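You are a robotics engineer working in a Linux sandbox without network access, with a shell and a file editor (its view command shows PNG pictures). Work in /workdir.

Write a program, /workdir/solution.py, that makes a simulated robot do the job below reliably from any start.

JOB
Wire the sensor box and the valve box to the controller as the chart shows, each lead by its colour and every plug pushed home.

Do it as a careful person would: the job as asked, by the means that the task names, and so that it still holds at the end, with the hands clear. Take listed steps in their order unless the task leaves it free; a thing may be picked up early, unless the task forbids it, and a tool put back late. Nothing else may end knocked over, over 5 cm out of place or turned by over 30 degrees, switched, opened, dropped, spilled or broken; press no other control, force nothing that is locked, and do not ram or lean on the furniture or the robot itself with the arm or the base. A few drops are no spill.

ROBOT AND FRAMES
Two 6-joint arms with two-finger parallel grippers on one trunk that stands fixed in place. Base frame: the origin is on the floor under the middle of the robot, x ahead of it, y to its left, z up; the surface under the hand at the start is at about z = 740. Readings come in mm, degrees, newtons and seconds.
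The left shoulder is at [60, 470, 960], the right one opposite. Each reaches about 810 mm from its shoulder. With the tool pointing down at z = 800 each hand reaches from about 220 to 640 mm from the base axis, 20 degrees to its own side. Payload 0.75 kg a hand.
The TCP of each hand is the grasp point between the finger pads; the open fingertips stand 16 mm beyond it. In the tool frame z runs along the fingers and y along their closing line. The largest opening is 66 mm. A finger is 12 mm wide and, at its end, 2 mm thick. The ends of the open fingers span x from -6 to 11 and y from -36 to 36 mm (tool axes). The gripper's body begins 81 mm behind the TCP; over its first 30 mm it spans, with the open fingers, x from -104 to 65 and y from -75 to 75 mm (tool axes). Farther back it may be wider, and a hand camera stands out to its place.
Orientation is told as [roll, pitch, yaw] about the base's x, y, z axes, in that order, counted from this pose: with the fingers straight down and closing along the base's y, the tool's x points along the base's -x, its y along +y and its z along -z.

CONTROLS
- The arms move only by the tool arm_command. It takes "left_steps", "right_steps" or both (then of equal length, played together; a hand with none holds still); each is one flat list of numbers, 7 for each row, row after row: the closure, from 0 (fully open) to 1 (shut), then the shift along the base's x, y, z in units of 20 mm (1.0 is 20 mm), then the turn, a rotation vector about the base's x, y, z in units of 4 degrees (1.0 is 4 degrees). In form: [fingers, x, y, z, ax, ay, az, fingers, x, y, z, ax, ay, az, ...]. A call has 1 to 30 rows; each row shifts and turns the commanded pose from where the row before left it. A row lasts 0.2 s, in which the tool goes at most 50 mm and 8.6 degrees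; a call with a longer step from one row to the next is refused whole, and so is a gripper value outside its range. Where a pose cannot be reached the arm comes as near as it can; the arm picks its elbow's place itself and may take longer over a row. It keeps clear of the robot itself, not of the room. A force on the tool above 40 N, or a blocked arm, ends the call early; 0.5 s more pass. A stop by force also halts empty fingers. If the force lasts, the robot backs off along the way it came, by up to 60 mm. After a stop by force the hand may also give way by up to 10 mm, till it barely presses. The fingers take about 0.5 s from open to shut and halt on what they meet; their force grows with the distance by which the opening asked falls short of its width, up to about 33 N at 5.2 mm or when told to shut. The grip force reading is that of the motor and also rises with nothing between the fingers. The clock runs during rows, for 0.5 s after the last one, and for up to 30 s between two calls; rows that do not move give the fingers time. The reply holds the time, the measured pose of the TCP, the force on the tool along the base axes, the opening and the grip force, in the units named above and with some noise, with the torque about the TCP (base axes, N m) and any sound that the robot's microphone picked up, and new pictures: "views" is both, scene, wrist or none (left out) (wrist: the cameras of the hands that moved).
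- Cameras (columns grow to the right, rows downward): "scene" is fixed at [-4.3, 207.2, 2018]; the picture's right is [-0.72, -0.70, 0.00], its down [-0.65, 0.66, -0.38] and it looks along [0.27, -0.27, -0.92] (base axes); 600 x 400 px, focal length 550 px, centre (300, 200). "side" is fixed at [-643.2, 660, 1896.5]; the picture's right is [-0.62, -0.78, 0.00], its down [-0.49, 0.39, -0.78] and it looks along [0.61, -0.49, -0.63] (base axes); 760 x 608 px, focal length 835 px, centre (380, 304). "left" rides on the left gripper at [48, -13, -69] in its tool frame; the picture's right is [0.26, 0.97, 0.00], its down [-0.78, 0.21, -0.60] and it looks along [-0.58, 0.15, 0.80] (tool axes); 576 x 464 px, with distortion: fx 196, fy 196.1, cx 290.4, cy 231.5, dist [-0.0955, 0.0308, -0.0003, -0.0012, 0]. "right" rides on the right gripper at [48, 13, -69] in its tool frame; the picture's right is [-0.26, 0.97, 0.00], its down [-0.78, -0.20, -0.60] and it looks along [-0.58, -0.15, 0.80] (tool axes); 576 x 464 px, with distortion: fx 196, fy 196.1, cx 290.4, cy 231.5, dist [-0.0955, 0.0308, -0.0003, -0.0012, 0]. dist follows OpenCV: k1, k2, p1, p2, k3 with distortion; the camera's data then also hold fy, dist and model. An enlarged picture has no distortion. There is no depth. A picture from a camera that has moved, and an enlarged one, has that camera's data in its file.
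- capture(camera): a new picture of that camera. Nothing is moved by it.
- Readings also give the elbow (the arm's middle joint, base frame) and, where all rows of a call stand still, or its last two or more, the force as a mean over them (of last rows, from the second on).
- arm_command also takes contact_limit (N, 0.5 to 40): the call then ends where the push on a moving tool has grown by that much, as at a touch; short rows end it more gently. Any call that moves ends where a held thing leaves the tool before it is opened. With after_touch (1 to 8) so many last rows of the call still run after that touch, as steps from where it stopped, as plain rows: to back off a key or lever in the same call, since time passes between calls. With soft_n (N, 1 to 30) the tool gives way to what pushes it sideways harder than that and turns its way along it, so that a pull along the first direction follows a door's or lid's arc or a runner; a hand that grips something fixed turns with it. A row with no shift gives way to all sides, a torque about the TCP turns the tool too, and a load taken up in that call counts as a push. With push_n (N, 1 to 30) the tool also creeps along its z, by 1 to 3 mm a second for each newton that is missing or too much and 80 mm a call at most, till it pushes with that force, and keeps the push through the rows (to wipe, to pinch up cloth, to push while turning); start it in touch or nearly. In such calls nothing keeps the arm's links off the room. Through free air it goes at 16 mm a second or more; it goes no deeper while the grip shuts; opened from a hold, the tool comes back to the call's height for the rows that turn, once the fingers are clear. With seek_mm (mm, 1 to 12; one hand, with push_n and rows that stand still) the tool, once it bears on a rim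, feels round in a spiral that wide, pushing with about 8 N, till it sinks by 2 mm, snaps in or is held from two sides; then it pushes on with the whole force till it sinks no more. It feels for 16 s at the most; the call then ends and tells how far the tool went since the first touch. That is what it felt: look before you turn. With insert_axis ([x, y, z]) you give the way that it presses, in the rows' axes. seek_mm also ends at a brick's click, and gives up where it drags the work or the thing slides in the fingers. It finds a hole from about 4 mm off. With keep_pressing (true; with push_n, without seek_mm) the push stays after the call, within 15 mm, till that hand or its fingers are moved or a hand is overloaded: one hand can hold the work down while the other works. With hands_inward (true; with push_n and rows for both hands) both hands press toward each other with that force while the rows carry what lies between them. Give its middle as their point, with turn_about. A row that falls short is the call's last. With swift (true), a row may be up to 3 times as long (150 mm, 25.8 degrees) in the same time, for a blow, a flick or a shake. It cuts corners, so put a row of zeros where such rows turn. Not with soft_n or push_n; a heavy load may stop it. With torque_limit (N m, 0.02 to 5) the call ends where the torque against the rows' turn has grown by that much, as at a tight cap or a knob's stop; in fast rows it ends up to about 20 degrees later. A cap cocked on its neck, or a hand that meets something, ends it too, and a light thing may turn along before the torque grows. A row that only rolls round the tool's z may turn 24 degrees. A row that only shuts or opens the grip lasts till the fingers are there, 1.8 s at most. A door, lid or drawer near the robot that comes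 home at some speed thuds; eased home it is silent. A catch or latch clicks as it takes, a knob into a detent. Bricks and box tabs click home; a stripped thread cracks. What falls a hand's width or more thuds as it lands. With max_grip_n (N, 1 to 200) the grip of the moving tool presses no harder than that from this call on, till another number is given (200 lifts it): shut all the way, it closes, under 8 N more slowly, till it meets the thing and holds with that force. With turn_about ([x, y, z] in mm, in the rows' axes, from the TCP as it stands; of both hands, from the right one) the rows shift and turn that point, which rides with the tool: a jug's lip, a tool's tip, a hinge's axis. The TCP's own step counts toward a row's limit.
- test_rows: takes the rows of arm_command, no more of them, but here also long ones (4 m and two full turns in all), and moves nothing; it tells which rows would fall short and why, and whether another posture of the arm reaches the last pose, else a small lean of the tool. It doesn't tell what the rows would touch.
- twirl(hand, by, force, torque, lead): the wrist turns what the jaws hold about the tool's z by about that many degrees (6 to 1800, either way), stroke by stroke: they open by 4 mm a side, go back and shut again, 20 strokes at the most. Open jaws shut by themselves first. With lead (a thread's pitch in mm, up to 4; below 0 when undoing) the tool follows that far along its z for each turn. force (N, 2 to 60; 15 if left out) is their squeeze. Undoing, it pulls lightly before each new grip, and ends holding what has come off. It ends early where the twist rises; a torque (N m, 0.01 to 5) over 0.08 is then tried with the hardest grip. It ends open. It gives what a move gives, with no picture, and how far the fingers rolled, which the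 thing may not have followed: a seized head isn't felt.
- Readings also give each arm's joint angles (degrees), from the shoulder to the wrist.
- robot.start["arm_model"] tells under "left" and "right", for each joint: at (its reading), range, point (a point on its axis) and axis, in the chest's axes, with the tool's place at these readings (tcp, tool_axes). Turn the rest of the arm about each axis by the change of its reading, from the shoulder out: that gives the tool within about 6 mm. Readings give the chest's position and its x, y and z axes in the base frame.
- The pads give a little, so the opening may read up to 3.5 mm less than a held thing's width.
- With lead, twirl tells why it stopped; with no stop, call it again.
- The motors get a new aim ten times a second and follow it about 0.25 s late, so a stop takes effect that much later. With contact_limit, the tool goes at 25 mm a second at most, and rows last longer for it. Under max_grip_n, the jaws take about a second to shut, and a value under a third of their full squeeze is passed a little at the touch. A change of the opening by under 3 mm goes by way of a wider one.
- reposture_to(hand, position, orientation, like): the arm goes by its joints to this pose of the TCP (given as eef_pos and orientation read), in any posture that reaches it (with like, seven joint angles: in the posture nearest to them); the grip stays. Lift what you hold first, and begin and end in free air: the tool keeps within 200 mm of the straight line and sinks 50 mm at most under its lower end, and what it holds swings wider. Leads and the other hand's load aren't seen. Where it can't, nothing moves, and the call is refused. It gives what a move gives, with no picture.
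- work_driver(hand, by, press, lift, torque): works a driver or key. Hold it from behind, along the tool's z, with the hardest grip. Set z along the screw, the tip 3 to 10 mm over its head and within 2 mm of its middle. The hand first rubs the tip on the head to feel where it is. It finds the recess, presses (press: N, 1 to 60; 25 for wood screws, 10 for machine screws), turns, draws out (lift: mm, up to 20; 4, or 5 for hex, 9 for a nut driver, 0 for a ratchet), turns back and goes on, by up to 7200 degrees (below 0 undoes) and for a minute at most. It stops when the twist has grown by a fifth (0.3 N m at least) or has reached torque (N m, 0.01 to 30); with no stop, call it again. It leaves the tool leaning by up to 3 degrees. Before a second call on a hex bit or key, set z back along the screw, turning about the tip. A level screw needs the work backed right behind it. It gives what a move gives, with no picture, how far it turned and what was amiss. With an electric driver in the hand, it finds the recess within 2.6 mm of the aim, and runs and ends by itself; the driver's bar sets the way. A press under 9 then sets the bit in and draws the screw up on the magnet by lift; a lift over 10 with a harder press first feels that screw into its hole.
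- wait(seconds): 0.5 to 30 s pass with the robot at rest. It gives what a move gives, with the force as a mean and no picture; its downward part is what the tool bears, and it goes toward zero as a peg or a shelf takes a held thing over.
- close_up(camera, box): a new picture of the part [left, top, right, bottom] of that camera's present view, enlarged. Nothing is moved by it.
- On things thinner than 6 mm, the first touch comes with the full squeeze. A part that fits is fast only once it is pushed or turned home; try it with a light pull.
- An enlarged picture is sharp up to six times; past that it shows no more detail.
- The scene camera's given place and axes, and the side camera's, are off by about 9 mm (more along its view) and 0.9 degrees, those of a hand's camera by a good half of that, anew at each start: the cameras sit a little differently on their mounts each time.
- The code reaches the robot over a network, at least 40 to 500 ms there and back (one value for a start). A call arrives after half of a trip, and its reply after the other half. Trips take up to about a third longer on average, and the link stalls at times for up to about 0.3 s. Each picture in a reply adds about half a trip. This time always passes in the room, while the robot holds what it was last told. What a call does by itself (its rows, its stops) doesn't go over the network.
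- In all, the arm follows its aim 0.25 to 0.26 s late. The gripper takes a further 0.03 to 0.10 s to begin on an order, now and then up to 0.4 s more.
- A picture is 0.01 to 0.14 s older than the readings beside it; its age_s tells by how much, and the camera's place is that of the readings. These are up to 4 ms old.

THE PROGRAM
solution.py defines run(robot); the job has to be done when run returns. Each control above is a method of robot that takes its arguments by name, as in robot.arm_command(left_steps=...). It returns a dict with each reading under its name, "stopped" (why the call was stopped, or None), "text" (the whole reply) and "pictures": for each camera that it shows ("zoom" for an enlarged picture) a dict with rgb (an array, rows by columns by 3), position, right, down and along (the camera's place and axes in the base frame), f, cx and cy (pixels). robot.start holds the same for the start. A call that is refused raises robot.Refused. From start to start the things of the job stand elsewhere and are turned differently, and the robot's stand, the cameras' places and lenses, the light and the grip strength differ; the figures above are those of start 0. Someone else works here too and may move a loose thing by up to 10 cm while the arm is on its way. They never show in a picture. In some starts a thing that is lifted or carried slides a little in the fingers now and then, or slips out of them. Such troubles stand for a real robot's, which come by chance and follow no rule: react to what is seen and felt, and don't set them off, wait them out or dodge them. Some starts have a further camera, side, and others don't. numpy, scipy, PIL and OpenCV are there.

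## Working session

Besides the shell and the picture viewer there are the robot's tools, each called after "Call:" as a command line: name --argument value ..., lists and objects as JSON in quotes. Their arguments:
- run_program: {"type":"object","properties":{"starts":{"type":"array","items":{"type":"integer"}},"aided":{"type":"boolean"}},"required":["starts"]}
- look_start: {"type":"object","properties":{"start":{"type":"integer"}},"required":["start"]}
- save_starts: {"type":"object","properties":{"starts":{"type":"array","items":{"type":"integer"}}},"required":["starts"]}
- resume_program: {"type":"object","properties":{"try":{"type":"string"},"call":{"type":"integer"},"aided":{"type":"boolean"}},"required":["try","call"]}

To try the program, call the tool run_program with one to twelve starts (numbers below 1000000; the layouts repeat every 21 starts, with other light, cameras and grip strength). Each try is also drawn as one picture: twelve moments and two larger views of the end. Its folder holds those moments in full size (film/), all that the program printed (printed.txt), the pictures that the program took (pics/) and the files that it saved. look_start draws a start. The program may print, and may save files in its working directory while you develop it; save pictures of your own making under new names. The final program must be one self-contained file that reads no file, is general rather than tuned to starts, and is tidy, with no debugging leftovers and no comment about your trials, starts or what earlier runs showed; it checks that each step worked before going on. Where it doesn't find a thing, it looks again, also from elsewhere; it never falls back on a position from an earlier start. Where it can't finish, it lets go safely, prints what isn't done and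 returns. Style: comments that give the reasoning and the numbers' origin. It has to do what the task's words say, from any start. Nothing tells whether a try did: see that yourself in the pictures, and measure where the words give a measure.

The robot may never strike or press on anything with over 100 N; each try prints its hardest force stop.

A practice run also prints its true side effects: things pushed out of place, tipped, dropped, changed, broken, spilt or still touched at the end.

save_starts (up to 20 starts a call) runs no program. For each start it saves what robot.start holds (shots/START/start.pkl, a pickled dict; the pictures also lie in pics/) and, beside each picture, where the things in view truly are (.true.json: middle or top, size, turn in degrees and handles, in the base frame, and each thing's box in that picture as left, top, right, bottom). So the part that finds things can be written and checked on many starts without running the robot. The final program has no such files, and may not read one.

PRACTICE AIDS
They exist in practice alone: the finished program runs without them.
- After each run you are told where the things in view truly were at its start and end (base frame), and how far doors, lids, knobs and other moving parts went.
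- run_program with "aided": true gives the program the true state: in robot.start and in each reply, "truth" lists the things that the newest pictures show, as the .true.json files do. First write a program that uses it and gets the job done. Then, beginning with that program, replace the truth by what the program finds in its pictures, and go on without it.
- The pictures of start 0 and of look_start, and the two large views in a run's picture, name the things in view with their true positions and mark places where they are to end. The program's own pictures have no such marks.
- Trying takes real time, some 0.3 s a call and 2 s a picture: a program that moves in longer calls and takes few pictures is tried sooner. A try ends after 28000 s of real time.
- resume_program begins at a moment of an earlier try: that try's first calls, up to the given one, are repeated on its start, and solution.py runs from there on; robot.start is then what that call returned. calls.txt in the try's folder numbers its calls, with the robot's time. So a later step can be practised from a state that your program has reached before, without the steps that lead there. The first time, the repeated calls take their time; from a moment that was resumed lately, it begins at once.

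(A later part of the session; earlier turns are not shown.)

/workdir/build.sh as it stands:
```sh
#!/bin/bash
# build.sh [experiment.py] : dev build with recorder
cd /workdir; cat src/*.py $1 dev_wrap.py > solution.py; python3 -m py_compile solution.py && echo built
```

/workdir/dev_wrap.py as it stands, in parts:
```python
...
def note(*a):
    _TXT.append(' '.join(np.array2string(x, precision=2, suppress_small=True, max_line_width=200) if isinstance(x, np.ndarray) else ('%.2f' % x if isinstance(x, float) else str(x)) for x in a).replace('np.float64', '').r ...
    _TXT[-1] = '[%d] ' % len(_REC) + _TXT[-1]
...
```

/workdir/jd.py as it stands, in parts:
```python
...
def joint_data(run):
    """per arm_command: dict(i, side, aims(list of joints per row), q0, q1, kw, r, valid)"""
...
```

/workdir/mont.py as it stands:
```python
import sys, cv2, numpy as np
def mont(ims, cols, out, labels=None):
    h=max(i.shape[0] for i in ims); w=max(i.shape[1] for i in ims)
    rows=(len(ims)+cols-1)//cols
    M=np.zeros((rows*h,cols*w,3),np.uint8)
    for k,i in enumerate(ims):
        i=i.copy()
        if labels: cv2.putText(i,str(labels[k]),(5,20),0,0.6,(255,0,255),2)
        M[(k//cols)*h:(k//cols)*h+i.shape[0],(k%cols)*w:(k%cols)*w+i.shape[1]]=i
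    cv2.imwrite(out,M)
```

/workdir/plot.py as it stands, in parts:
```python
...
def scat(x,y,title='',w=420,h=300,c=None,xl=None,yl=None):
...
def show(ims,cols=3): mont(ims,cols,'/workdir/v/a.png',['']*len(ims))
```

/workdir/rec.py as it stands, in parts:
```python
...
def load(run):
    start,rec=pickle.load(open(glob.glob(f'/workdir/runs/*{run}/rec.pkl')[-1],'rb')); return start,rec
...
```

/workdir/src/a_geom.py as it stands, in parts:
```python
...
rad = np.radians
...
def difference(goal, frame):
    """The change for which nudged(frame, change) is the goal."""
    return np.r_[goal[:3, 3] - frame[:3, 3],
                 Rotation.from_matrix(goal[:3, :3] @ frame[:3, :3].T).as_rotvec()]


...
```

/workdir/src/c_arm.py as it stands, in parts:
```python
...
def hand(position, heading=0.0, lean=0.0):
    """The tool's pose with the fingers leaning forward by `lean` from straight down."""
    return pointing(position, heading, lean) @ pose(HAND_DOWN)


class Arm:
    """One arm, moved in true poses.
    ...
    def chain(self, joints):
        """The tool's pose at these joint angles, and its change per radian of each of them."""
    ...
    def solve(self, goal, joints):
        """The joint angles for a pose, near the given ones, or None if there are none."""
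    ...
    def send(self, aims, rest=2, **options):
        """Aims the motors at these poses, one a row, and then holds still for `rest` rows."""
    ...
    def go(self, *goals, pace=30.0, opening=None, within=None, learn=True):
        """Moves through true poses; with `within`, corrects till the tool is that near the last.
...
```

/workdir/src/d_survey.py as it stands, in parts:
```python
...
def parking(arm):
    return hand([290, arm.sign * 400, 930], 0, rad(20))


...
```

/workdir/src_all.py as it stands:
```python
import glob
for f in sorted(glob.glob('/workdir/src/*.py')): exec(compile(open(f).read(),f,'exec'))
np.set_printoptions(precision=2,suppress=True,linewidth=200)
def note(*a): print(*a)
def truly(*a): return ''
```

```bash
cd /workdir && ls runs; for f in exp2.py exp3.py exp4.py; do echo "== $f"; cat $f | head -50; done; cat rec.py jd.py t20.py plot.py
```

```text
003_start0
004_start0
004_start1
004_start3
004_start4
005_start1
006_start1
006_start12
007_start1
007_start12
008_start1
008_start3
009_start1
010_start1
011_start1
011_start13
011_start3
011_start7
012_start13
012_start3
012_start7
012_start8
== exp2.py

def run(robot):
    rng=np.random.default_rng(0)
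    arms=[Arm(robot,s) for s in ('left','right')]
    for a in arms:
        a.go(hand([280,a.sign*380,950],0,rad(20)))
    for a in arms:
        s=a.sign
        g0=hand([420,s*150+40,860],0,rad(35))
        a.go(g0)
        for rep in range(2):
            a.learn_friction(); note('sag',np.degrees(a.sag),'play',np.degrees(a.play))
        play=a.play.copy()
        for k in range(3):
            q=a.joints.copy(); a.take(robot.wait(seconds=2.0)); note('creep',np.degrees(a.joints-q),'lead',np.degrees(a.lead()))
        for name,pl,rate,least,grow in (('A',1.0,.5,20,.5),('B',0.7,.5,20,.5),('C',0.5,.5,20,.5),('D',0.7,.35,50,.35)):
            a.play=play*pl; a.rate,a.least,a.grow=rate,least,grow
            for t in range(4):
                g=nudged(g0,np.r_[rng.normal(size=3)*(4 if t%2 else 25),0,0,0])
                for k in range(3):
                    ok=a.go(g); e=difference(a.pose,g); note(name,t,k,e[:3],np.degrees(e[3:]),'sag',np.degrees(a.sag))
        a.go(hand([280,a.sign*380,950],0,rad(20)))
== exp3.py

def truth_plugs(robot,colour):
    return [t for t in robot.truth if t['name']==colour+' lab plug']
def tp(robot,colour): return [(t['centre'],t['yaw'],t['tilt']) for t in truth_plugs(robot,colour)]
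def around(frame,half):
    return apply(frame,np.array([(x,y,z) for x in (-1,1) for y in (-1,1) for z in (-1,1)])*half)
def run(robot):
    arms=[Arm(robot,s) for s in ('left','right')]
    T={c:truth_plugs(robot,c) for c in HUES}
    row=survey(arms)
    for a,colour,sock in ((arms[0],'red',0),(arms[1],'blue',9)):
        t=max(T[colour],key=lambda t:a.sign*t['centre'][1])
        plug=pointing(t['centre'],rad(t['yaw']+90))@pose(position=[-1.6,0,0])
        lean=rad(25)
        low=16*np.cos(lean)+TIP_NEAR*np.sin(lean)
        grasp=hand([-2.0,0,low-6+0.5],0,lean)     # tool in the plug's frame
        a.go(nudged(plug@grasp,np.r_[0,0,35,0,0,0]),opening=26,within=3)
        pic=a.look(around(plug,[45,25,10]))
        found=find_plugs(pic,colour,row.table,lambda s:np.linalg.norm(s-plug[:3,3],axis=1)<35)
        note('found',[(p.middle,np.degrees(heading_of(p.frame)),p.frame[2,0],p.sides,p.front,p.back,np.sqrt(np.diag(p.covariance))) for p in found],'truth',plug[:3,3],t['yaw']+90)
        plug=pointing(found[0].middle,heading_of(found[0].frame))
        a.go(nudged(plug@grasp,np.r_[0,0,8,0,0,0]),within=2); note('above',difference(a.pose,plug@grasp)[:3],a.force)
        a.go(plug@grasp); note('down',difference(a.pose,plug@grasp)[:3],a.force)
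        a.look(around(plug,[45,25,10]))
        a.grip(0,4); note('grip',a.opening,difference(a.pose,plug@grasp)[:3],a.force)
        held=np.linalg.inv(a.pose)@plug; held[1,3]=0
        a.look(around(plug,[45,25,10])); note(tp(robot,colour))
        a.go(nudged(a.pose,np.r_[0,0,40,0,0,0]))
        a.look(around(a.pose@held,[45,25,10])); note(tp(robot,colour),'expect',apply(a.pose@held,[1.6,0,0]),a.opening)
        for gap in (40,15,4):
            goal=row.sockets[sock]@pose(position=[-PLUG_FRONT-PIN_LENGTH-gap,0,0])@np.linalg.inv(held)
            a.go(goal,within=1.5)
            pic=a.look(around(row.sockets[sock],[1,110,20])); b=a.pose.copy(); rims=a.correct(pic,row); note('correct',difference(a.pose,b)[:3],rims)
            a.look(around(a.pose@held,[35,20,10])); note(tp(robot,colour),'expect',apply(a.pose@held,[1.6,0,0]),'socket',row.middles[sock])
        a.go(goal,within=1.0); note('tip',apply(np.linalg.inv(row.sockets[sock])@a.pose@held,[PLUG_FRONT+PIN_LENGTH,0,0]))
        for k in range(12):
            a.send([nudged(a.aim,np.r_[row.sockets[sock][:3,0]*d,0,0,0]) for d in (1,2,3)])
            note('tip',apply(np.linalg.inv(row.sockets[sock])@a.pose@held,[PLUG_FRONT+PIN_LENGTH,0,0]),a.force,a.opening)
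            if k%3==2: a.look(around(a.pose@held,[35,20,10])); note(tp(robot,colour))
            if abs(a.force[0])>25: break
        a.go(a.pose,learn=False)
        a.grip(26,3); a.go(nudged(a.pose,np.r_[-20,0,50,0,0,0]))
        a.look(around(row.sockets[sock],[45,45,20])); note(tp(robot,colour))
        a.go(parking(a))
    a=arms[1]; a.go(hand([420,-110,860],0,rad(35)))
    for d in ([0,.4,0,0,0,0],[0,0,-.4,0,0,0],[0,0,0,0,0,rad(.06)]):
        for k in range(18):
            a.send([nudged(a.aim,np.array(d))],rest=0); e=difference(a.aim,a.chain(a.joints)[0]); note('stair',e[:3],np.degrees(e[3:]),np.degrees(a.lead()))
== exp4.py

def run(robot):
    def show(r):
        note(r['time_s'],r['left_eef_pos'],r['left_orientation'],r['left_wrist_force'],r['left_gripper_width'],[l for l in r['text'].split('\n') if not l.startswith(('left','right','chest','time'))])
        return r
    def pic():
        robot.close_up(camera='left',box=[150,130,400,331]); note([(t['centre'],t['yaw'],t['tilt']) for t in robot.truth if t['name']=='red lab plug'])
    r=show(robot.arm_command(left_steps=[1,0,0,0,0,0,0]*3,push_n=8,seek_mm=5,insert_axis=[1,0,0])); pic()
    note({k:v for k,v in r.items() if not k.startswith(('left','right','chest','text','truth'))})
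    r=show(robot.arm_command(left_steps=[1,0,0,0,0,0,0]*3,push_n=14,seek_mm=2,insert_axis=[1,0,0])); pic()
    for k in range(10):
        show(robot.arm_command(left_steps=[1,-.1,0,0,0,0,0]*2))
        if k%2: pic()
import pickle, cv2, numpy as np, glob
from mont import mont
def load(run):
    start,rec=pickle.load(open(glob.glob(f'/workdir/runs/*{run}/rec.pkl')[-1],'rb')); return start,rec
def pic_of(e):
    for c,p in e[2]['pictures'].items():
        p=dict(p); p['rgb']=cv2.imdecode(p['rgb'],1); return p
def bgr(p): return np.ascontiguousarray(p['rgb'][...,::-1])
exec(open('/workdir/src_all.py').read())
from rec import *
def joint_data(run):
    """per arm_command: dict(i, side, aims(list of joints per row), q0, q1, kw, r, valid)"""
    start,rec=load(run)
    class R: pass
    r=R(); r.start=start
    arms={s:Arm(r,s) for s in('left','right')}; valid={s:True for s in arms}; out=[]
    for i,(n,kw,rp) in enumerate(rec):
        if n!='arm_command': continue
        s='left' if 'left_steps' in kw else 'right'; a=arms[s]
        rows=np.array(kw[s+'_steps']).reshape(-1,7); q0=a.joints.copy(); aim0=a.aim; aims=[]
        for row in rows:
            a.aim=nudged(a.aim,np.r_[row[1:4]*20,row[4:]*rad(4)]); aims.append(a.aim)
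        read=a.take(rp)
        ok=valid[s] and not rp['stopped'] and 'push_n' not in kw
        if rp['stopped']: a.aim=read; valid[s]=True
        elif 'push_n' in kw: valid[s]=False
        out.append(dict(i=i+1,side=s,aim0=aim0,aims=aims,q0=q0,q1=a.joints.copy(),kw=kw,r=rp,ok=ok,arm=a,read=read))
    return out
exec(open('jd.py').read())
import sys
np.set_printoptions(precision=2,suppress=True,linewidth=220,formatter={'float':lambda x:'%5.2f'%x})
D=joint_data(sys.argv[1])
for d in D:
    if int(sys.argv[2])<=d['i']<=int(sys.argv[3]):
        a=d['arm']; A0=a.solve(d['aim0'],d['q0']); A1=a.solve(d['aims'][-1],d['q1'])
        print(d['i'],len(d['aims']),'dAim',np.degrees(A1-A0),'dq',np.degrees(d['q1']-d['q0']),'lag',np.degrees(A1-d['q1']),'pos',d['read'][:3,3].round(1).tolist())
import cv2,numpy as np
from mont import mont
def scat(x,y,title='',w=420,h=300,c=None,xl=None,yl=None):
    im=np.full((h,w,3),255,np.uint8); x=np.asarray(x,float); y=np.asarray(y,float)
    xl=xl or tuple(np.percentile(x,[.3,99.7])); yl=yl or tuple(np.percentile(y,[.3,99.7]))
    X=lambda v:int(35+(v-xl[0])/(xl[1]-xl[0])*(w-45)); Y=lambda v:int(h-20-(v-yl[0])/(yl[1]-yl[0])*(h-40))
    def ticks(l):
        st=10**np.floor(np.log10((l[1]-l[0])/2.5)); st*= 1 if (l[1]-l[0])/st<7 else 2 if (l[1]-l[0])/st<14 else 5
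        return np.arange(np.ceil(l[0]/st),np.floor(l[1]/st)+1)*st
    for t in ticks(xl): cv2.line(im,(X(t),20),(X(t),h-20),(225,225,225)); cv2.putText(im,'%g'%round(t,3),(X(t)-8,h-5),0,.38,(0,0,0))
    for t in ticks(yl): cv2.line(im,(35,Y(t)),(w,Y(t)),(225,225,225)); cv2.putText(im,'%g'%round(t,3),(1,Y(t)+4),0,.38,(0,0,0))
    cols=[(200,0,0),(0,0,220),(0,150,0),(0,0,0),(200,0,200),(0,160,200),(150,150,0),(120,120,120)]
    for k,(a,b) in enumerate(zip(x,y)):
        if np.isfinite(a+b): cv2.circle(im,(X(np.clip(a,*xl)),Y(np.clip(b,*yl))),1,cols[0 if c is None else int(c[k])%8],-1)
    cv2.putText(im,title,(60,14),0,.45,(0,0,0)); return im
def show(ims,cols=3): mont(ims,cols,'/workdir/v/a.png',['']*len(ims))
```

```bash
cd /workdir && cat > exp5.py <<'EOF'

def run(robot):
    rng=np.random.default_rng(0)
    arms=[Arm(robot,s) for s in ('left','right')]
    arms[1].go(parking(arms[1]))
    a=arms[0]
    g0=hand([420,110,860],0,rad(25))
    a.go(g0); a.go(g0)
    def aimq(): return a.solve(a.aim,a.joints)
    def sendq(qs,rest=0): a.send([a.chain(q)[0] for q in qs],rest=rest)
    def rec(tag): note(tag,*['%.3f'%v for v in np.degrees(np.r_[aimq(),a.joints])])
    base=aimq()
    # A: joint ramps in small steps
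    q=base.copy()
    for sgn,n in ((1,50),(-1,60),(1,10)):
        for k in range(n):
            q=q+sgn*rad(np.array([.04,.08,.06,.04,.04,.04])); sendq([q]); rec('A')
    # B: continuous ramps, each call 0.3 deg in 6 rows
    for sgn,n in ((1,16),(-1,20),(1,4)):
        for k in range(n):
            qs=[q+sgn*rad(np.array([.04,.08,.06,.04,.04,.04]))*(i+1)*4/6 for i in range(6)]; q=qs[-1]; sendq(qs); rec('B')
    # C: decaying oscillation round random aims
    band=rad(np.array([.3,.9,.55,.3,.3,.35]))
    for t in range(12):
        q=base+rng.normal(size=6)*rad(.5)
        amp=np.linspace(1.5,.7,14)
        qs=[q+band*A*(-1)**i for i,A in enumerate(amp) for _ in range(2)]+[q]
        sendq(qs); rec('C')
    for t in range(12):
        q=base+rng.normal(size=6)*rad(.5)
        amp=np.linspace(2.5,.7,28)
        qs=[q+band*A*(-1)**i for i,A in enumerate(amp)]+[q]
        sendq(qs); rec('D')
EOF
./build.sh exp5.py
```

```text
built
```

Call:
run_program --starts '[7,1]' --aided true

```text
start 7: the program ran to its end; ended at 420 s after 199 calls; force stops 0; side effects: none; picture: runs/013_start7/film.png
truly, at the start (base frame, mm): red lab lead middle [242.0, 300.0, 742.0]; red lab plug middle [316.0, 379.0, 746.0], turned -59.0 degrees; red lab plug middle [346.0, 327.0, 746.0], turned -60.0 degrees; yellow lab lead middle [351.0, 309.0, 743.0]; yellow lab plug middle [460.0, 309.0, 746.0], turned -106.0 degrees; yellow lab plug middle [443.0, 251.0, 746.0], turned -106.0 degrees; green lab lead middle [344.0, 27.0, 743.0]; green lab plug middle [441.0, 74.0, 746.0], turned -80.0 degrees; green lab plug middle [451.0, 15.0, 746.0], turned -80.0 degrees; blue lab lead middle [346.0, -94.0, 743.0]; blue lab plug middle [451.0, -64.0, 746.0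], turned -90.0 degrees; blue lab plug middle [450.0, -124.0, 746.0], turned -90.0 degrees; wiring chart middle [710.0, 43.0, 873.0], turned -88.0 degrees
truly, at the end (base frame, mm): red lab lead middle [242.0, 300.0, 742.0]; red lab plug middle [316.0, 379.0, 746.0], turned -59.0 degrees; red lab plug middle [346.0, 327.0, 746.0], turned -60.0 degrees; yellow lab lead middle [351.0, 309.0, 743.0]; yellow lab plug middle [460.0, 309.0, 746.0], turned -106.0 degrees; yellow lab plug middle [443.0, 251.0, 746.0], turned -106.0 degrees; green lab lead middle [344.0, 27.0, 743.0]; green lab plug middle [441.0, 74.0, 746.0], turned -80.0 degrees; green lab plug middle [451.0, 15.0, 746.0], turned -80.0 degrees; blue lab lead middle [346.0, -94.0, 743.0]; blue lab plug middle [451.0, -64.0, 746.0], turned -90.0 degrees; blue lab plug middle [450.0, -124.0, 746.0], turned -90.0 degrees; orange t-shirt middle [439.0, -523.0, 764.0], its own corners (two of the hem, then the upper outer ends) [[371.0, -534.0, 741.0], [396.0, -532.0, 742.0], [472.0, -569.0, 741.0], [364.0, -414.0, 741.0]], the middle of its top edge [485.0, -474.0, 742.0], 21% lying open; wiring chart middle [710.0, 43.0, 873.0], turned -88.0 degrees

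start 1: the program ran to its end; ended at 385 s after 199 calls; force stops 0; side effects: none; picture: runs/013_start1/film.png
truly, at the start (base frame, mm): red lab lead middle [349.0, 183.0, 743.0]; red lab plug middle [428.0, 258.0, 746.0], turned -63.0 degrees; red lab plug middle [456.0, 204.0, 746.0], turned -63.0 degrees; yellow lab lead middle [317.0, 67.0, 743.0]; yellow lab plug middle [402.0, 134.0, 746.0], turned -67.0 degrees; yellow lab plug middle [425.0, 79.0, 746.0], turned -67.0 degrees; green lab lead middle [275.0, -2.0, 744.0]; green lab plug middle [382.0, 12.0, 746.0], turned -99.0 degrees; green lab plug middle [375.0, -49.0, 746.0], turned -97.0 degrees; blue lab lead middle [350.0, -212.0, 743.0]; blue lab plug middle [452.0, -176.0, 746.0], turned -86.0 degrees; blue lab plug middle [455.0, -235.0, 746.0], turned -86.0 degrees
truly, at the end (base frame, mm): red lab lead middle [349.0, 183.0, 743.0]; red lab plug middle [428.0, 258.0, 746.0], turned -63.0 degrees; red lab plug middle [456.0, 204.0, 746.0], turned -63.0 degrees; yellow lab lead middle [317.0, 67.0, 743.0]; yellow lab plug middle [402.0, 134.0, 746.0], turned -67.0 degrees; yellow lab plug middle [425.0, 79.0, 746.0], turned -67.0 degrees; green lab lead middle [275.0, -2.0, 744.0]; green lab plug middle [382.0, 12.0, 746.0], turned -99.0 degrees; green lab plug middle [375.0, -49.0, 746.0], turned -97.0 degrees; blue lab lead middle [350.0, -212.0, 743.0]; blue lab plug middle [452.0, -176.0, 746.0], turned -86.0 degrees; blue lab plug middle [455.0, -235.0, 746.0], turned -86.0 degrees; orange t-shirt middle [439.0, -623.0, 764.0], its own corners (two of the hem, then the upper outer ends) [[371.0, -634.0, 741.0], [396.0, -632.0, 742.0], [472.0, -669.0, 741.0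], [364.0, -514.0, 741.0]], the middle of its top edge [485.0, -574.0, 742.0], 21% lying open; wiring chart middle [753.0, 12.0, 873.0], turned -93.0 degrees
```

```bash
cd /workdir && cat > t23.py <<'EOF'
import numpy as np,sys
from plot import *
np.set_printoptions(precision=2,suppress=True,linewidth=200)
ims=[]
for run in ('013_start7','013_start1'):
    L=[l.split() for l in open(f'runs/{run}/log.txt')]
    D={t:np.array([[float(v) for v in l[2:]] for l in L if l[1]==t]) for t in 'ABCD'}
    for j in range(4 if 0 else 3):
        x=np.r_[D['A'][:,j],D['B'][:,j]]; y=np.r_[D['A'][:,6+j],D['B'][:,6+j]]
        ims.append(scat(x,x-y,f'{run} j{j} lag vs aim',c=np.r_[np.zeros(len(D['A'])),np.ones(len(D['B']))],w=520,h=380,xl=(x.min()-.05,x.max()+.05),yl=((x-y).min()-.05,(x-y).max()+.05)))
    for t in 'CD':
        lag=D[t][:,:6]-D[t][:,6:]; print(run,t,lag.mean(0),lag.std(0)); 
    print((D['C'][:,:6]-D['C'][:,6:]).T)
show(ims,3)
EOF
python3 t23.py
```

```text
013_start7 C [-0.18 -0.39 -0.94  0.82  0.22 -0.78] [0.06 0.12 0.22 0.13 0.18 0.22]
013_start7 D [-0.19  0.06 -1.3   1.06  0.29 -1.11] [0.1  0.15 0.18 0.18 0.15 0.18]
[[-0.16 -0.24 -0.08 -0.13 -0.22 -0.08 -0.24 -0.26 -0.19 -0.19 -0.21 -0.17]
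 [-0.51 -0.3  -0.7  -0.34 -0.34 -0.42 -0.37 -0.28 -0.46 -0.29 -0.44 -0.28]
 [-0.78 -0.78 -0.56 -0.95 -1.44 -0.86 -1.03 -0.94 -0.87 -1.19 -0.81 -1.06]
 [ 0.67  0.62  0.72  0.88  1.06  0.83  0.96  0.72  0.73  0.93  0.8   0.88]
 [-0.12 -0.    0.33  0.15  0.57  0.19  0.43  0.09  0.11  0.23  0.31  0.3 ]
 [-0.43 -0.61 -0.46 -1.13 -0.77 -0.92 -1.07 -0.61 -0.69 -1.05 -0.83 -0.8 ]]
013_start1 C [ 0.08  0.09 -0.98  0.18  0.66  0.1 ] [0.07 0.21 0.39 0.18 0.13 0.31]
013_start1 D [ 0.05  0.09 -0.8   0.12  0.55  0.15] [0.11 0.22 0.29 0.13 0.19 0.2 ]
[[ 0.19  0.13  0.14  0.19  0.02 -0.02  0.14  0.11  0.06  0.07 -0.04  0.02]
 [-0.04 -0.04 -0.02 -0.04 -0.06  0.24  0.45 -0.26  0.13  0.25  0.46 -0.  ]
 [-0.53 -0.83 -0.82 -0.68 -1.46 -1.44 -1.42 -0.69 -0.45 -1.49 -1.3  -0.63]
 [-0.06  0.01  0.17 -0.02  0.23  0.27  0.3   0.2   0.09  0.47 -0.01  0.49]
 [ 0.7   0.67  0.48  0.41  0.69  0.9   0.69  0.71  0.57  0.8   0.72  0.54]
 [ 0.63  0.29 -0.03  0.41 -0.37 -0.01 -0.32 -0.02  0.48 -0.25  0.2   0.15]]
```

View /workdir/v/a.png

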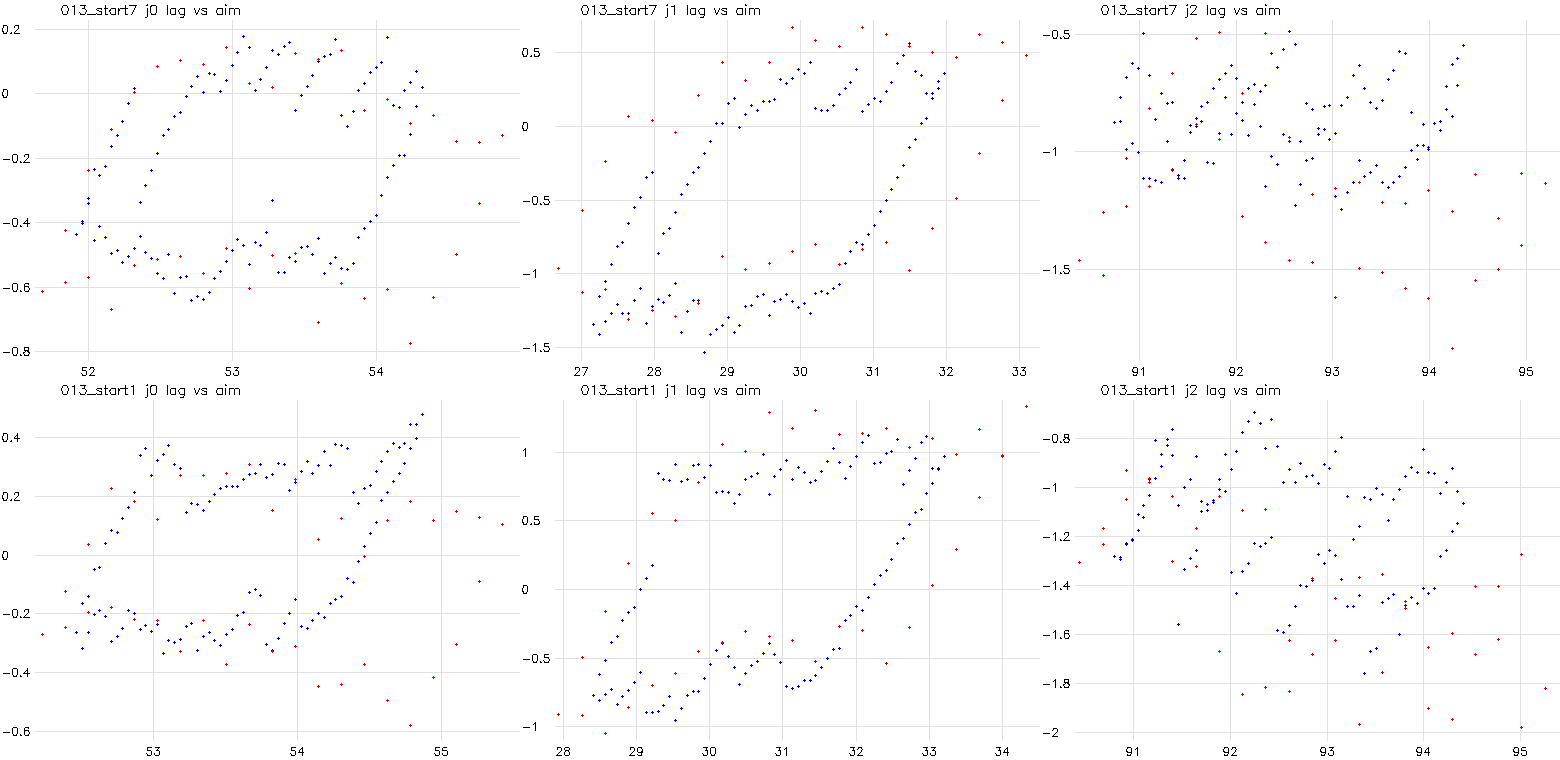

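```bash
cd /workdir && cat > t24.py <<'EOF'
import numpy as np,sys
from plot import *
np.set_printoptions(precision=2,suppress=True,linewidth=200,formatter={'float':lambda x:'%5.2f'%x})
for run in ('013_start7',):
    L=[l.split() for l in open(f'runs/{run}/log.txt')]
    D={t:np.array([[float(v) for v in l[2:]] for l in L if l[1]==t]) for t in 'ABCD'}
    A=D['A']
    from rec import load
    s,rec=load(run)
    rec=rec[-len(A)-len(D['B'])-24:]
    for k in range(1,len(A),1):
        if 10<k<50 or 70<k<105: print(k,A[k,6:]-A[k-1,6:],'lag',A[k,:6]-A[k,6:],rec[k][2]['left_wrist_force'],rec[k][2]['time_s'])
EOF
python3 t24.py
```

```text
11 [ 0.09  0.08  0.24 -0.22 -0.11  0.43] lag [ 0.00  0.02 -0.87  1.36  0.35 -1.15] [0.5, 1.0, 1.5] 37.2
12 [-0.02 -0.05  0.12  0.45  0.14 -0.13] lag [ 0.06  0.15 -0.93  0.95  0.25 -0.98] [0.6, 0.8, 1.3] 38.3
13 [ 0.04  0.04 -0.07 -0.15  0.06  0.05] lag [ 0.06  0.19 -0.80  1.14  0.23 -0.98] [0.0, -0.7, 1.1] 39.4
14 [ 0.09  0.28  0.00  0.31  0.37  0.05] lag [ 0.01 -0.01 -0.75  0.87 -0.10 -1.00] [1.3, -0.5, 0.8] 40.4
15 [ 0.01 -0.01  0.03  0.03 -0.12 -0.01] lag [ 0.04  0.08 -0.72  0.88  0.06 -0.95] [-1.2, 2.0, 0.5] 41.4
16 [-0.01  0.02 -0.08  0.07 -0.04 -0.08] lag [ 0.09  0.14 -0.58  0.85  0.14 -0.84] [0.6, 1.0, 1.5] 42.5
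17 [ 0.00  0.11  0.12  0.40 -0.06 -0.38] lag [ 0.13  0.11 -0.64  0.48  0.24 -0.41] [-1.4, 1.0, 0.9] 43.5
18 [-0.01  0.02 -0.02  0.13  0.03 -0.10] lag [ 0.18  0.17 -0.57  0.39  0.25 -0.27] [0.1, 1.1, 0.5] 44.5
19 [ 0.08  0.08 -0.02 -0.29  0.20  0.47] lag [ 0.14  0.17 -0.49  0.72  0.09 -0.70] [-0.4, 0.2, 1.3] 45.6
20 [ 0.17  0.07  0.12 -0.26 -0.07  0.31] lag [ 0.01  0.18 -0.55  1.03  0.20 -0.97] [0.9, -0.4, 1.2] 46.6
21 [ 0.01 -0.05  0.47 -0.08 -0.28  0.11] lag [ 0.05  0.31 -0.96  1.14  0.53 -1.04] [0.4, 0.2, 2.3] 47.6
22 [ 0.00  0.10 -0.10  0.40  0.40 -0.09] lag [ 0.08  0.29 -0.80  0.79  0.17 -0.91] [0.9, -1.1, 2.1] 48.7
23 [-0.01  0.04  0.08 -0.07 -0.10 -0.11] lag [ 0.13  0.33 -0.82  0.90  0.31 -0.76] [-1.0, 2.0, -0.3] 49.8
24 [ 0.05  0.02  0.14  0.23 -0.16 -0.05] lag [ 0.12  0.38 -0.90  0.71  0.51 -0.66] [0.5, -0.7, 0.5] 50.8
25 [ 0.02  0.10 -0.03  0.05  0.07  0.00] lag [ 0.15  0.36 -0.81  0.70  0.48 -0.62] [-1.3, 0.9, 1.4] 51.9
26 [ 0.03  0.00  0.20 -0.08 -0.21  0.05] lag [ 0.16  0.43 -0.95  0.82  0.73 -0.63] [-0.6, -0.2, 1.7] 52.9
27 [ 0.25  0.39  0.03 -0.25  0.72  0.44] lag [-0.05  0.12 -0.92  1.11  0.05 -1.03] [1.0, -0.8, 0.2] 53.9
28 [-0.01  0.10 -0.06 -0.01 -0.03  0.02] lag [-0.01  0.11 -0.80  1.16  0.12 -1.01] [0.4, 0.4, 1.4] 55.0
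29 [ 0.01  0.08  0.03  0.22 -0.06 -0.21] lag [ 0.02  0.11 -0.77  0.98  0.22 -0.77] [-0.2, 0.8, 0.9] 56.0
30 [ 0.01  0.05 -0.03  0.20  0.15 -0.13] lag [ 0.06  0.14 -0.68  0.82  0.12 -0.59] [-0.7, 0.3, 1.4] 57.1
31 [-0.00  0.00  0.02  0.04 -0.11 -0.02] lag [ 0.10  0.21 -0.63  0.82  0.27 -0.53] [0.7, -0.2, 1.0] 58.3
32 [ 0.03  0.04  0.16 -0.07 -0.21  0.05] lag [ 0.11  0.26 -0.73  0.93  0.52 -0.53] [-0.4, 1.3, 1.7] 59.3
33 [ 0.03  0.04  0.12  0.25  0.14  0.08] lag [ 0.12  0.30 -0.79  0.72  0.42 -0.58] [-0.7, 0.2, 0.8] 60.3
34 [-0.01 -0.01  0.08  0.01 -0.16  0.01] lag [ 0.17  0.39 -0.81  0.75  0.62 -0.55] [-0.8, 2.3, 0.9] 61.4
35 [ 0.28  0.37  0.03 -0.22  0.72  0.33] lag [-0.07  0.10 -0.78  1.00 -0.06 -0.84] [-0.1, 0.5, -0.4] 62.5
36 [ 0.07  0.03 -0.03 -0.14  0.03  0.26] lag [-0.10  0.15 -0.69  1.19 -0.04 -1.06] [0.3, 0.1, 1.1] 63.6
37 [-0.01  0.04  0.02  0.27 -0.09 -0.18] lag [-0.05  0.18 -0.65  0.96  0.09 -0.84] [-0.2, -0.4, 0.8] 64.7
38 [-0.02  0.10 -0.02  0.19  0.05 -0.23] lag [ 0.01  0.17 -0.57  0.80  0.08 -0.57] [-0.3, 2.1, 1.2] 65.8
39 [ 0.02  0.01  0.07  0.02 -0.20 -0.06] lag [ 0.03  0.24 -0.58  0.83  0.32 -0.47] [-1.7, 1.5, 0.7] 66.8
40 [ 0.00  0.02  0.31 -0.09 -0.11  0.07] lag [ 0.07  0.30 -0.84  0.95  0.47 -0.50] [-1.9, 2.5, 1.0] 67.9
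41 [ 0.03 -0.05  0.20  0.39  0.17 -0.03] lag [ 0.08  0.43 -0.97  0.60  0.34 -0.43] [-1.0, 0.8, -0.2] 69.0
42 [ 0.02  0.03 -0.03 -0.00  0.01  0.03] lag [ 0.09  0.48 -0.89  0.64  0.37 -0.42] [-0.9, 0.4, -0.1] 70.0
43 [-0.04 -0.00  0.16 -0.10 -0.38  0.09] lag [ 0.17  0.56 -0.99  0.79  0.79 -0.47] [-0.8, 0.6, -0.2] 71.1
44 [ 0.25  0.27 -0.05 -0.18  0.96  0.22] lag [-0.04  0.37 -0.88  1.01 -0.13 -0.65] [-1.0, 1.7, 0.0] 72.2
45 [ 0.05  0.11  0.05 -0.15 -0.26  0.20] lag [-0.04  0.34 -0.87  1.20  0.17 -0.81] [-1.2, 2.4, -0.6] 73.2
46 [-0.01  0.20 -0.09  0.45  0.45 -0.04] lag [ 0.01  0.22 -0.72  0.79 -0.24 -0.74] [-1.3, 2.1, -1.2] 74.2
47 [ 0.02  0.08 -0.03 -0.02 -0.04  0.04] lag [ 0.03  0.22 -0.63  0.85 -0.16 -0.74] [0.6, -0.5, -1.2] 75.3
48 [ 0.00  0.00  0.03 -0.01 -0.38 -0.06] lag [ 0.07  0.30 -0.60  0.89  0.26 -0.64] [0.3, 0.4, -1.5] 76.3
49 [ 0.09  0.02  0.00 -0.02  0.04  0.20] lag [ 0.02  0.36 -0.55  0.95  0.26 -0.80] [0.1, -0.4, -1.0] 77.4
71 [ 0.00 -0.06 -0.12 -0.01  0.03 -0.05] lag [-0.52 -1.13 -1.19  0.88 -0.00 -0.64] [-0.9, 0.8, -0.5] 100.5
72 [-0.05  0.06 -0.45  0.10  0.50 -0.06] lag [-0.51 -1.27 -0.80  0.73 -0.54 -0.62] [-0.9, 0.1, -2.1] 101.6
73 [ 0.01 -0.15  0.05  0.02 -0.76 -0.02] lag [-0.55 -1.20 -0.91  0.68  0.18 -0.64] [-0.1, -0.2, -2.9] 102.6
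74 [-0.04 -0.05 -0.04 -0.05 -0.02  0.07] lag [-0.55 -1.23 -0.93  0.69  0.16 -0.75] [1.0, -1.8, -1.3] 103.7
75 [-0.26 -0.12  0.04  0.22 -0.05 -0.33] lag [-0.33 -1.19 -1.03  0.43  0.17 -0.46] [1.0, -0.5, -1.7] 104.7
76 [ 0.06 -0.13 -0.05 -0.64 -0.15  0.37] lag [-0.43 -1.14 -1.04  1.03  0.28 -0.87] [-0.8, -0.9, -2.2] 105.8
77 [-0.00 -0.05  0.05 -0.04  0.10  0.03] lag [-0.47 -1.17 -1.14  1.03  0.14 -0.94] [-0.7, -1.7, -1.7] 106.8
78 [-0.05 -0.07  0.03  0.11  0.14 -0.14] lag [-0.46 -1.19 -1.23  0.89 -0.04 -0.84] [-1.2, -0.1, -1.6] 107.9
79 [ 0.03  0.02 -0.33  0.12  0.33 -0.07] lag [-0.53 -1.28 -0.96  0.73 -0.41 -0.81] [1.5, -2.3, -2.3] 108.9
80 [-0.10 -0.22 -0.09  0.09 -0.54 -0.06] lag [-0.47 -1.14 -0.93  0.60  0.09 -0.80] [0.5, -0.9, -3.0] 109.9
81 [-0.06 -0.07  0.07  0.13  0.01 -0.15] lag [-0.45 -1.15 -1.06  0.43  0.04 -0.69] [0.4, 0.0, -2.4] 111.0
82 [-0.01 -0.02 -0.10 -0.39  0.08 -0.04] lag [-0.48 -1.22 -1.02  0.77 -0.08 -0.68] [-0.8, 0.0, -1.0] 112.1
83 [-0.01 -0.07  0.07 -0.08 -0.13  0.05] lag [-0.52 -1.22 -1.15  0.81  0.01 -0.78] [1.8, -3.4, -0.7] 113.2
84 [-0.01  0.04 -0.31  0.10  0.27 -0.07] lag [-0.55 -1.35 -0.90  0.67 -0.31 -0.74] [1.8, -2.5, -1.4] 114.2
85 [-0.02 -0.03 -0.24  0.10  0.27 -0.09] lag [-0.57 -1.40 -0.72  0.53 -0.62 -0.70] [0.3, -1.3, -2.6] 115.4
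86 [ 0.00 -0.18 -0.04 -0.51 -0.64  0.21] lag [-0.62 -1.30 -0.73  1.01 -0.02 -0.95] [1.2, -1.4, -0.7] 116.5
87 [-0.02 -0.02 -0.00  0.01  0.02 -0.03] lag [-0.64 -1.35 -0.79  0.95 -0.08 -0.95] [0.4, -0.6, -1.9] 117.5
88 [-0.05 -0.06 -0.02  0.08 -0.05 -0.13] lag [-0.63 -1.38 -0.84  0.83 -0.07 -0.87] [-0.2, -0.5, -2.6] 118.5
89 [-0.03 -0.04  0.03  0.05 -0.09 -0.07] lag [-0.64 -1.41 -0.93  0.73 -0.01 -0.84] [1.7, -2.4, -1.4] 119.5
90 [-0.11  0.04 -0.22  0.13  0.33 -0.25] lag [-0.57 -1.53 -0.77  0.57 -0.39 -0.63] [-0.2, -1.1, -1.9] 120.6
91 [-0.04 -0.43  0.09 -0.31 -0.56 -0.10] lag [-0.57 -1.18 -0.92  0.84  0.13 -0.57] [-1.0, 0.1, -1.5] 121.6
92 [ 0.01 -0.08  0.07 -0.12 -0.02  0.09] lag [-0.62 -1.18 -1.05  0.92  0.11 -0.69] [-0.7, 0.1, -2.4] 122.7
93 [-0.16 -0.00 -0.06  0.02  0.07 -0.00] lag [-0.50 -1.25 -1.05  0.86 -0.00 -0.73] [1.0, -2.6, -0.7] 123.8
94 [ 0.04  0.06 -0.30  0.16  0.39 -0.07] lag [-0.57 -1.40 -0.81  0.66 -0.44 -0.70] [0.4, -0.7, -2.0] 124.8
95 [-0.06 -0.41 -0.01 -0.44 -0.71  0.03] lag [-0.56 -1.07 -0.86  1.06  0.24 -0.78] [-1.5, 0.2, -3.0] 125.8
96 [-0.09  0.00 -0.03  0.01  0.03 -0.00] lag [-0.51 -1.15 -0.89  1.01  0.17 -0.81] [-0.1, 1.1, -3.0] 126.9
97 [-0.06 -0.04  0.09 -0.08  0.07  0.11] lag [-0.49 -1.19 -1.04  1.05  0.06 -0.96] [0.9, -1.5, -1.0] 127.9
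98 [-0.09 -0.10  0.01  0.07 -0.27 -0.16] lag [-0.44 -1.18 -1.10  0.94  0.29 -0.84] [1.3, -2.2, -0.8] 128.9
99 [ 0.00 -0.03 -0.09  0.13  0.23 -0.13] lag [-0.48 -1.22 -1.08  0.77  0.02 -0.75] [0.3, 0.2, -1.5] 130.1
100 [-0.02  0.03 -0.18  0.12  0.31 -0.23] lag [-0.51 -1.33 -0.96  0.61 -0.32 -0.55] [0.4, -1.2, -0.5] 131.1
101 [-0.02 -0.32  0.11 -0.39 -0.91  0.00] lag [-0.52 -1.10 -1.13  0.95  0.54 -0.59] [2.2, -3.2, 0.0] 132.2
102 [-0.08  0.00 -0.07 -0.02  0.16  0.01] lag [-0.49 -1.18 -1.12  0.94  0.34 -0.65] [0.5, -2.3, -0.7] 133.2
103 [-0.03  0.01 -0.07  0.09  0.21 -0.02] lag [-0.50 -1.27 -1.12  0.80  0.09 -0.66] [2.2, -3.1, 0.2] 134.3
104 [-0.09 -0.08 -0.06  0.08  0.09 -0.18] lag [-0.45 -1.27 -1.12  0.68 -0.04 -0.52] [0.5, -0.4, -0.9] 135.3
```

```bash
cd /workdir && cat > t25.py <<'EOF'
exec(open('jd.py').read())
np.set_printoptions(precision=2,suppress=True,linewidth=220,formatter={'float':lambda x:'%5.2f'%x})
D=joint_data('013_start7')
D=D[-184:]
prev=None
for k,d in enumerate(D[:50]):
    e=difference(d['aims'][-1],d['read']); 
    if prev is not None and k>15:
        m=difference(d['read'],prev['read']); c=difference(d['aims'][-1],d['aim0'])
        print(k,'move',m[:3],np.degrees(m[3:]),'err',e[:3],np.degrees(e[3:]),d['r']['left_joint angles'],d['r']['left_elbow'])
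    prev=d
print(c[:3],np.degrees(c[3:]))
print(D[20]['r']['text'])
EOF
python3 t25.py
```

```text
16 move [ 0.20 -0.20 -0.50] [ 0.00  0.00  0.00] err [ 0.09 -4.35  1.97] [-0.65  0.45 -0.24] [53.5, 30.1, 0.0, 93.9, -27.0, 47.7, 71.1] [180.8, 306.0, 1191.7]
17 move [-0.70 -0.20 -1.00] [-0.00  0.20 -0.10] err [ 0.09 -3.86  1.93] [-0.53  0.37 -0.10] [53.5, 30.2, 0.0, 94.0, -26.7, 47.7, 70.9] [181.1, 310.3, 1191.1]
18 move [-0.60  0.20 -0.50] [ 0.09  0.20  0.04] err [-0.02 -3.77  1.39] [-0.51  0.29 -0.11] [53.5, 30.3, 0.0, 94.0, -26.5, 47.7, 70.8] [181.1, 310.3, 1191.1]
19 move [ 0.00 -0.30 -0.10] [-0.09 -0.00 -0.04] err [-0.72 -3.18  0.46] [-0.31  0.41 -0.03] [53.5, 30.3, 0.0, 94.0, -26.5, 47.6, 70.8] [181.1, 310.3, 1191.1]
20 move [-0.40  0.10 -1.00] [-0.00 -0.00 -0.10] err [-1.03 -2.98  0.43] [-0.19  0.53  0.10] [53.5, 30.3, 0.0, 94.1, -26.6, 47.5, 70.9] [181.1, 310.3, 1191.1]
21 move [-1.40  0.70 -1.20] [ 0.09  0.30  0.24] err [-0.34 -3.38  0.60] [-0.17  0.36 -0.10] [53.5, 30.4, 0.0, 94.2, -26.3, 47.7, 70.9] [181.1, 310.3, 1191.1]
22 move [-0.10 -0.10 -0.30] [-0.09 -0.00 -0.04] err [-0.95 -2.98 -0.13] [ 0.03  0.48 -0.03] [53.5, 30.4, 0.0, 94.2, -26.3, 47.6, 70.9] [181.1, 310.3, 1191.1]
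23 move [-2.60  1.70 -3.20] [ 0.93  0.30  0.17] err [ 0.94 -4.38  2.05] [-0.78  0.29 -0.16] [53.8, 30.7, 0.0, 94.3, -26.5, 48.3, 71.2] [180.9, 303.7, 1186.5]
24 move [-0.10 -0.30  0.00] [ 0.00 -0.10  0.10] err [ 0.33 -3.78  1.03] [-0.67  0.51 -0.23] [53.9, 30.7, 0.0, 94.3, -26.6, 48.2, 71.4] [180.9, 303.7, 1186.5]
25 move [-0.60 -0.30 -0.70] [-0.09  0.20 -0.04] err [ 0.22 -3.17  0.71] [-0.46  0.44 -0.15] [53.9, 30.8, 0.0, 94.3, -26.4, 48.1, 71.3] [180.9, 303.7, 1186.5]
26 move [-0.40  0.20 -0.90] [ 0.09  0.20 -0.06] err [-0.09 -3.06  0.59] [-0.44  0.36 -0.05] [53.9, 30.9, 0.0, 94.3, -26.2, 48.2, 71.1] [182.7, 306.1, 1187.0]
27 move [-0.20 -0.40 -0.40] [-0.09 -0.00 -0.14] err [-0.61 -2.35 -0.02] [-0.23  0.48  0.12] [53.9, 30.9, 0.0, 94.4, -26.2, 47.9, 71.1] [182.7, 306.1, 1187.0]
28 move [-0.90  1.30 -1.60] [ 0.19  0.10 -0.03] err [-0.42 -3.33  0.57] [-0.30  0.50  0.18] [53.9, 30.9, 0.0, 94.7, -26.3, 47.8, 71.2] [182.7, 306.1, 1187.0]
29 move [-1.90  1.00 -0.90] [ 0.09  0.40  0.24] err [ 0.76 -4.01  0.46] [-0.28  0.21 -0.02] [53.9, 30.9, 0.0, 94.8, -25.9, 48.1, 71.2] [182.7, 306.1, 1187.0]
30 move [-0.10 -0.20 -0.10] [ 0.00  0.00  0.00] err [ 0.15 -3.49 -0.45] [-0.17  0.33  0.02] [53.9, 30.9, 0.0, 94.9, -25.9, 48.0, 71.2] [182.7, 306.1, 1187.0]
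31 move [ 0.30 -0.10 -0.60] [-0.19 -0.10 -0.07] err [-0.87 -3.07 -0.85] [ 0.13  0.55  0.12] [53.9, 30.9, 0.0, 94.9, -26.0, 47.7, 71.2] [182.7, 306.1, 1187.0]
32 move [-2.40  2.10 -2.00] [ 1.03  0.30  0.19] err [ 0.81 -4.84  0.15] [-0.78  0.37 -0.03] [54.2, 31.2, 0.0, 94.9, -26.2, 48.6, 71.5] [181.8, 303.3, 1186.5]
33 move [ 0.00 -0.50 -1.00] [-0.09 -0.10 -0.04] err [ 0.09 -4.02  0.15] [-0.57  0.59  0.04] [54.2, 31.3, 0.0, 95.0, -26.3, 48.4, 71.6] [178.2, 302.5, 1186.4]
34 move [-1.40  1.10 -1.70] [ 0.28  0.50  0.40] err [ 0.77 -4.79  0.86] [-0.74  0.21 -0.32] [54.2, 31.5, 0.0, 95.0, -25.9, 48.8, 71.6] [178.2, 302.5, 1186.4]
35 move [ 0.00 -0.20 -0.50] [ 0.00  0.00  0.00] err [ 0.05 -4.25  0.36] [-0.62  0.32 -0.28] [54.2, 31.5, 0.0, 94.9, -25.9, 48.7, 71.6] [182.5, 302.3, 1186.6]
36 move [ 0.30 -1.10 -0.10] [-0.28 -0.10 -0.20] err [-0.97 -2.82 -0.53] [-0.22  0.54 -0.05] [54.2, 31.5, 0.0, 95.0, -25.9, 48.4, 71.6] [184.1, 301.4, 1183.8]
37 move [-0.60 -0.30 -0.20] [ 0.00 -0.00  0.10] err [-1.09 -2.18 -1.32] [-0.11  0.66 -0.11] [54.3, 31.6, 0.0, 95.0, -26.0, 48.3, 71.8] [180.2, 303.1, 1183.8]
38 move [-0.30  0.40 -0.60] [ 0.09  0.00 -0.07] err [-0.07 -2.92  0.27] [-0.32  0.54 -0.08] [54.3, 31.6, 0.0, 95.1, -26.0, 48.4, 71.9] [180.2, 303.1, 1183.8]
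39 move [-0.80  0.80 -0.30] [ 0.19  0.10  0.17] err [ 1.45 -4.05  1.56] [-0.62  0.32 -0.28] [54.3, 31.6, 0.0, 95.1, -26.0, 48.7, 71.9] [180.2, 303.1, 1183.8]
40 move [-0.30  0.20 -0.10] [ 0.19  0.10 -0.03] err [ 2.47 -4.59  2.66] [-0.92  0.11 -0.29] [54.3, 31.6, 0.0, 95.0, -25.9, 48.8, 71.7] [180.2, 303.1, 1183.8]
41 move [ 0.60 -1.00  0.30] [-0.28 -0.10 -0.30] err [ 2.59 -3.92  3.35] [-0.76  0.09 -0.02] [54.3, 31.6, 0.0, 95.0, -25.9, 48.5, 71.6] [180.2, 303.1, 1183.8]
42 move [-0.10 -0.20  0.00] [ 0.00  0.10 -0.00] err [ 3.41 -4.04  4.35] [-0.87 -0.13 -0.06] [54.3, 31.6, 0.0, 95.0, -25.8, 48.5, 71.5] [180.2, 303.1, 1183.8]
43 move [ 0.00 -0.10  0.00] [-0.00  0.00 -0.20] err [ 4.13 -4.27  5.35] [-0.99 -0.25  0.11] [54.3, 31.6, 0.0, 95.0, -25.8, 48.5, 71.4] [180.2, 303.1, 1183.8]
44 move [ 0.70  0.30  0.30] [ 0.19 -0.20 -0.03] err [ 4.15 -4.89  6.05] [-1.29 -0.16  0.10] [54.3, 31.6, 0.0, 94.9, -26.1, 48.6, 71.4] [180.2, 303.1, 1183.8]
45 move [ 0.20 -0.10  0.10] [-0.00 -0.10 -0.00] err [ 4.66 -5.11  6.96] [-1.41 -0.18  0.07] [54.3, 31.6, 0.0, 94.9, -26.2, 48.6, 71.5] [180.2, 303.1, 1183.8]
46 move [ 0.00 -1.20  0.20] [-0.28  0.10 -0.10] err [ 5.38 -4.23  7.77] [-1.24 -0.40  0.14] [54.3, 31.6, 0.0, 94.9, -25.9, 48.3, 71.3] [180.2, 303.1, 1183.8]
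47 move [ 0.80 -0.70  0.20] [-0.19 -0.20 -0.17] err [ 5.29 -3.85  8.58] [-1.17 -0.32  0.27] [54.3, 31.6, 0.0, 94.8, -26.1, 48.1, 71.3] [180.2, 303.1, 1183.8]
48 move [ 0.10  0.00  0.10] [ 0.00  0.00  0.00] err [ 5.91 -4.16  9.49] [-1.28 -0.44  0.23] [54.3, 31.6, 0.0, 94.8, -26.1, 48.1, 71.3] [180.2, 303.1, 1183.8]
49 move [ 0.50 -0.40  0.30] [-0.00 -0.20 -0.10] err [ 6.12 -4.07 10.21] [-1.40 -0.36  0.30] [54.3, 31.6, 0.0, 94.8, -26.2, 48.0, 71.3] [180.2, 303.1, 1183.8]
[ 0.71 -0.31  1.02] [-0.11 -0.12 -0.03]
time_s: 46.6
left_eef_pos: [402.8, 117.5, 834.4]
left_orientation: [2.7, -22.1, 0.1]
left_wrist_force: [0.9, -0.4, 1.2]
left_wrist_torque: [0.07, 0.03, -0.02]
left_gripper_width: 65.8
left_grasp_force: 0.0
left_joint angles: [53.5, 30.3, 0.0, 94.1, -26.6, 47.5, 70.9]
left_elbow: [181.1, 310.3, 1191.1]
right_eef_pos: [285.4, -401.4, 938.7]
right_orientation: [1.0, -20.1, -0.1]
right_wrist_force: [1.0, 0.7, 0.4]
right_wrist_torque: [0.0, 0.01, -0.02]
right_gripper_width: 66.0
right_grasp_force: 0.0
right_joint angles: [22.5, -31.2, 0.0, 145.0, -9.0, 47.5, 27.3]
right_elbow: [-37.9, -509.1, 1246.3]
left joints allow a turn about the tool's z of: [240.0, -100.0]
chest position: [-0.0, 0.2, 960.1]
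chest axes: [[1.0, 0.0, 0.0], [0.0, 1.0, 0.0], [0.0, 0.0, 1.0]]
```

```bash
cd /workdir && cat > t26.py <<'EOF'
exec(open('jd.py').read())
from plot import *
np.set_printoptions(precision=2,suppress=True,linewidth=220)
X=[];Y=[];C=[]
for c,run in enumerate(['013_start7','013_start1','005_start1','006_start1','012_start7','012_start3']):
    try: D=joint_data(run)
    except Exception as e: print(run,e); continue
    first={}
    for d in D:
        s=d['side']
        if d['r']['stopped'] or 'push_n' in d['kw']: first[s]=True
        if first.get(s): continue
        a=d['arm']; A=a.solve(d['aims'][-1],d['q1'])
        if A is None: continue
        J=a.chain(d['q1'])[1].copy(); J[:3]/=1000
        w=np.r_[d['r'][s+'_wrist_force'],d['r'][s+'_wrist_torque']]
        X.append(np.degrees(A-d['q1'])); Y.append(-J.T@w); C.append(c)
    print(run,len(X))
X,Y=np.array(X),np.array(Y)
show([scat(X[:,j],Y[:,j],f'j{j} torque vs lag',c=C,w=520,h=380,xl=(X[:,j].min(),X[:,j].max()),yl=(Y[:,j].min(),Y[:,j].max())) for j in range(6)])
EOF
python3 t26.py
```

```text
013_start7 199
013_start1 398
005_start1 list index out of range
006_start1 457
012_start7 511
012_start3 546
```

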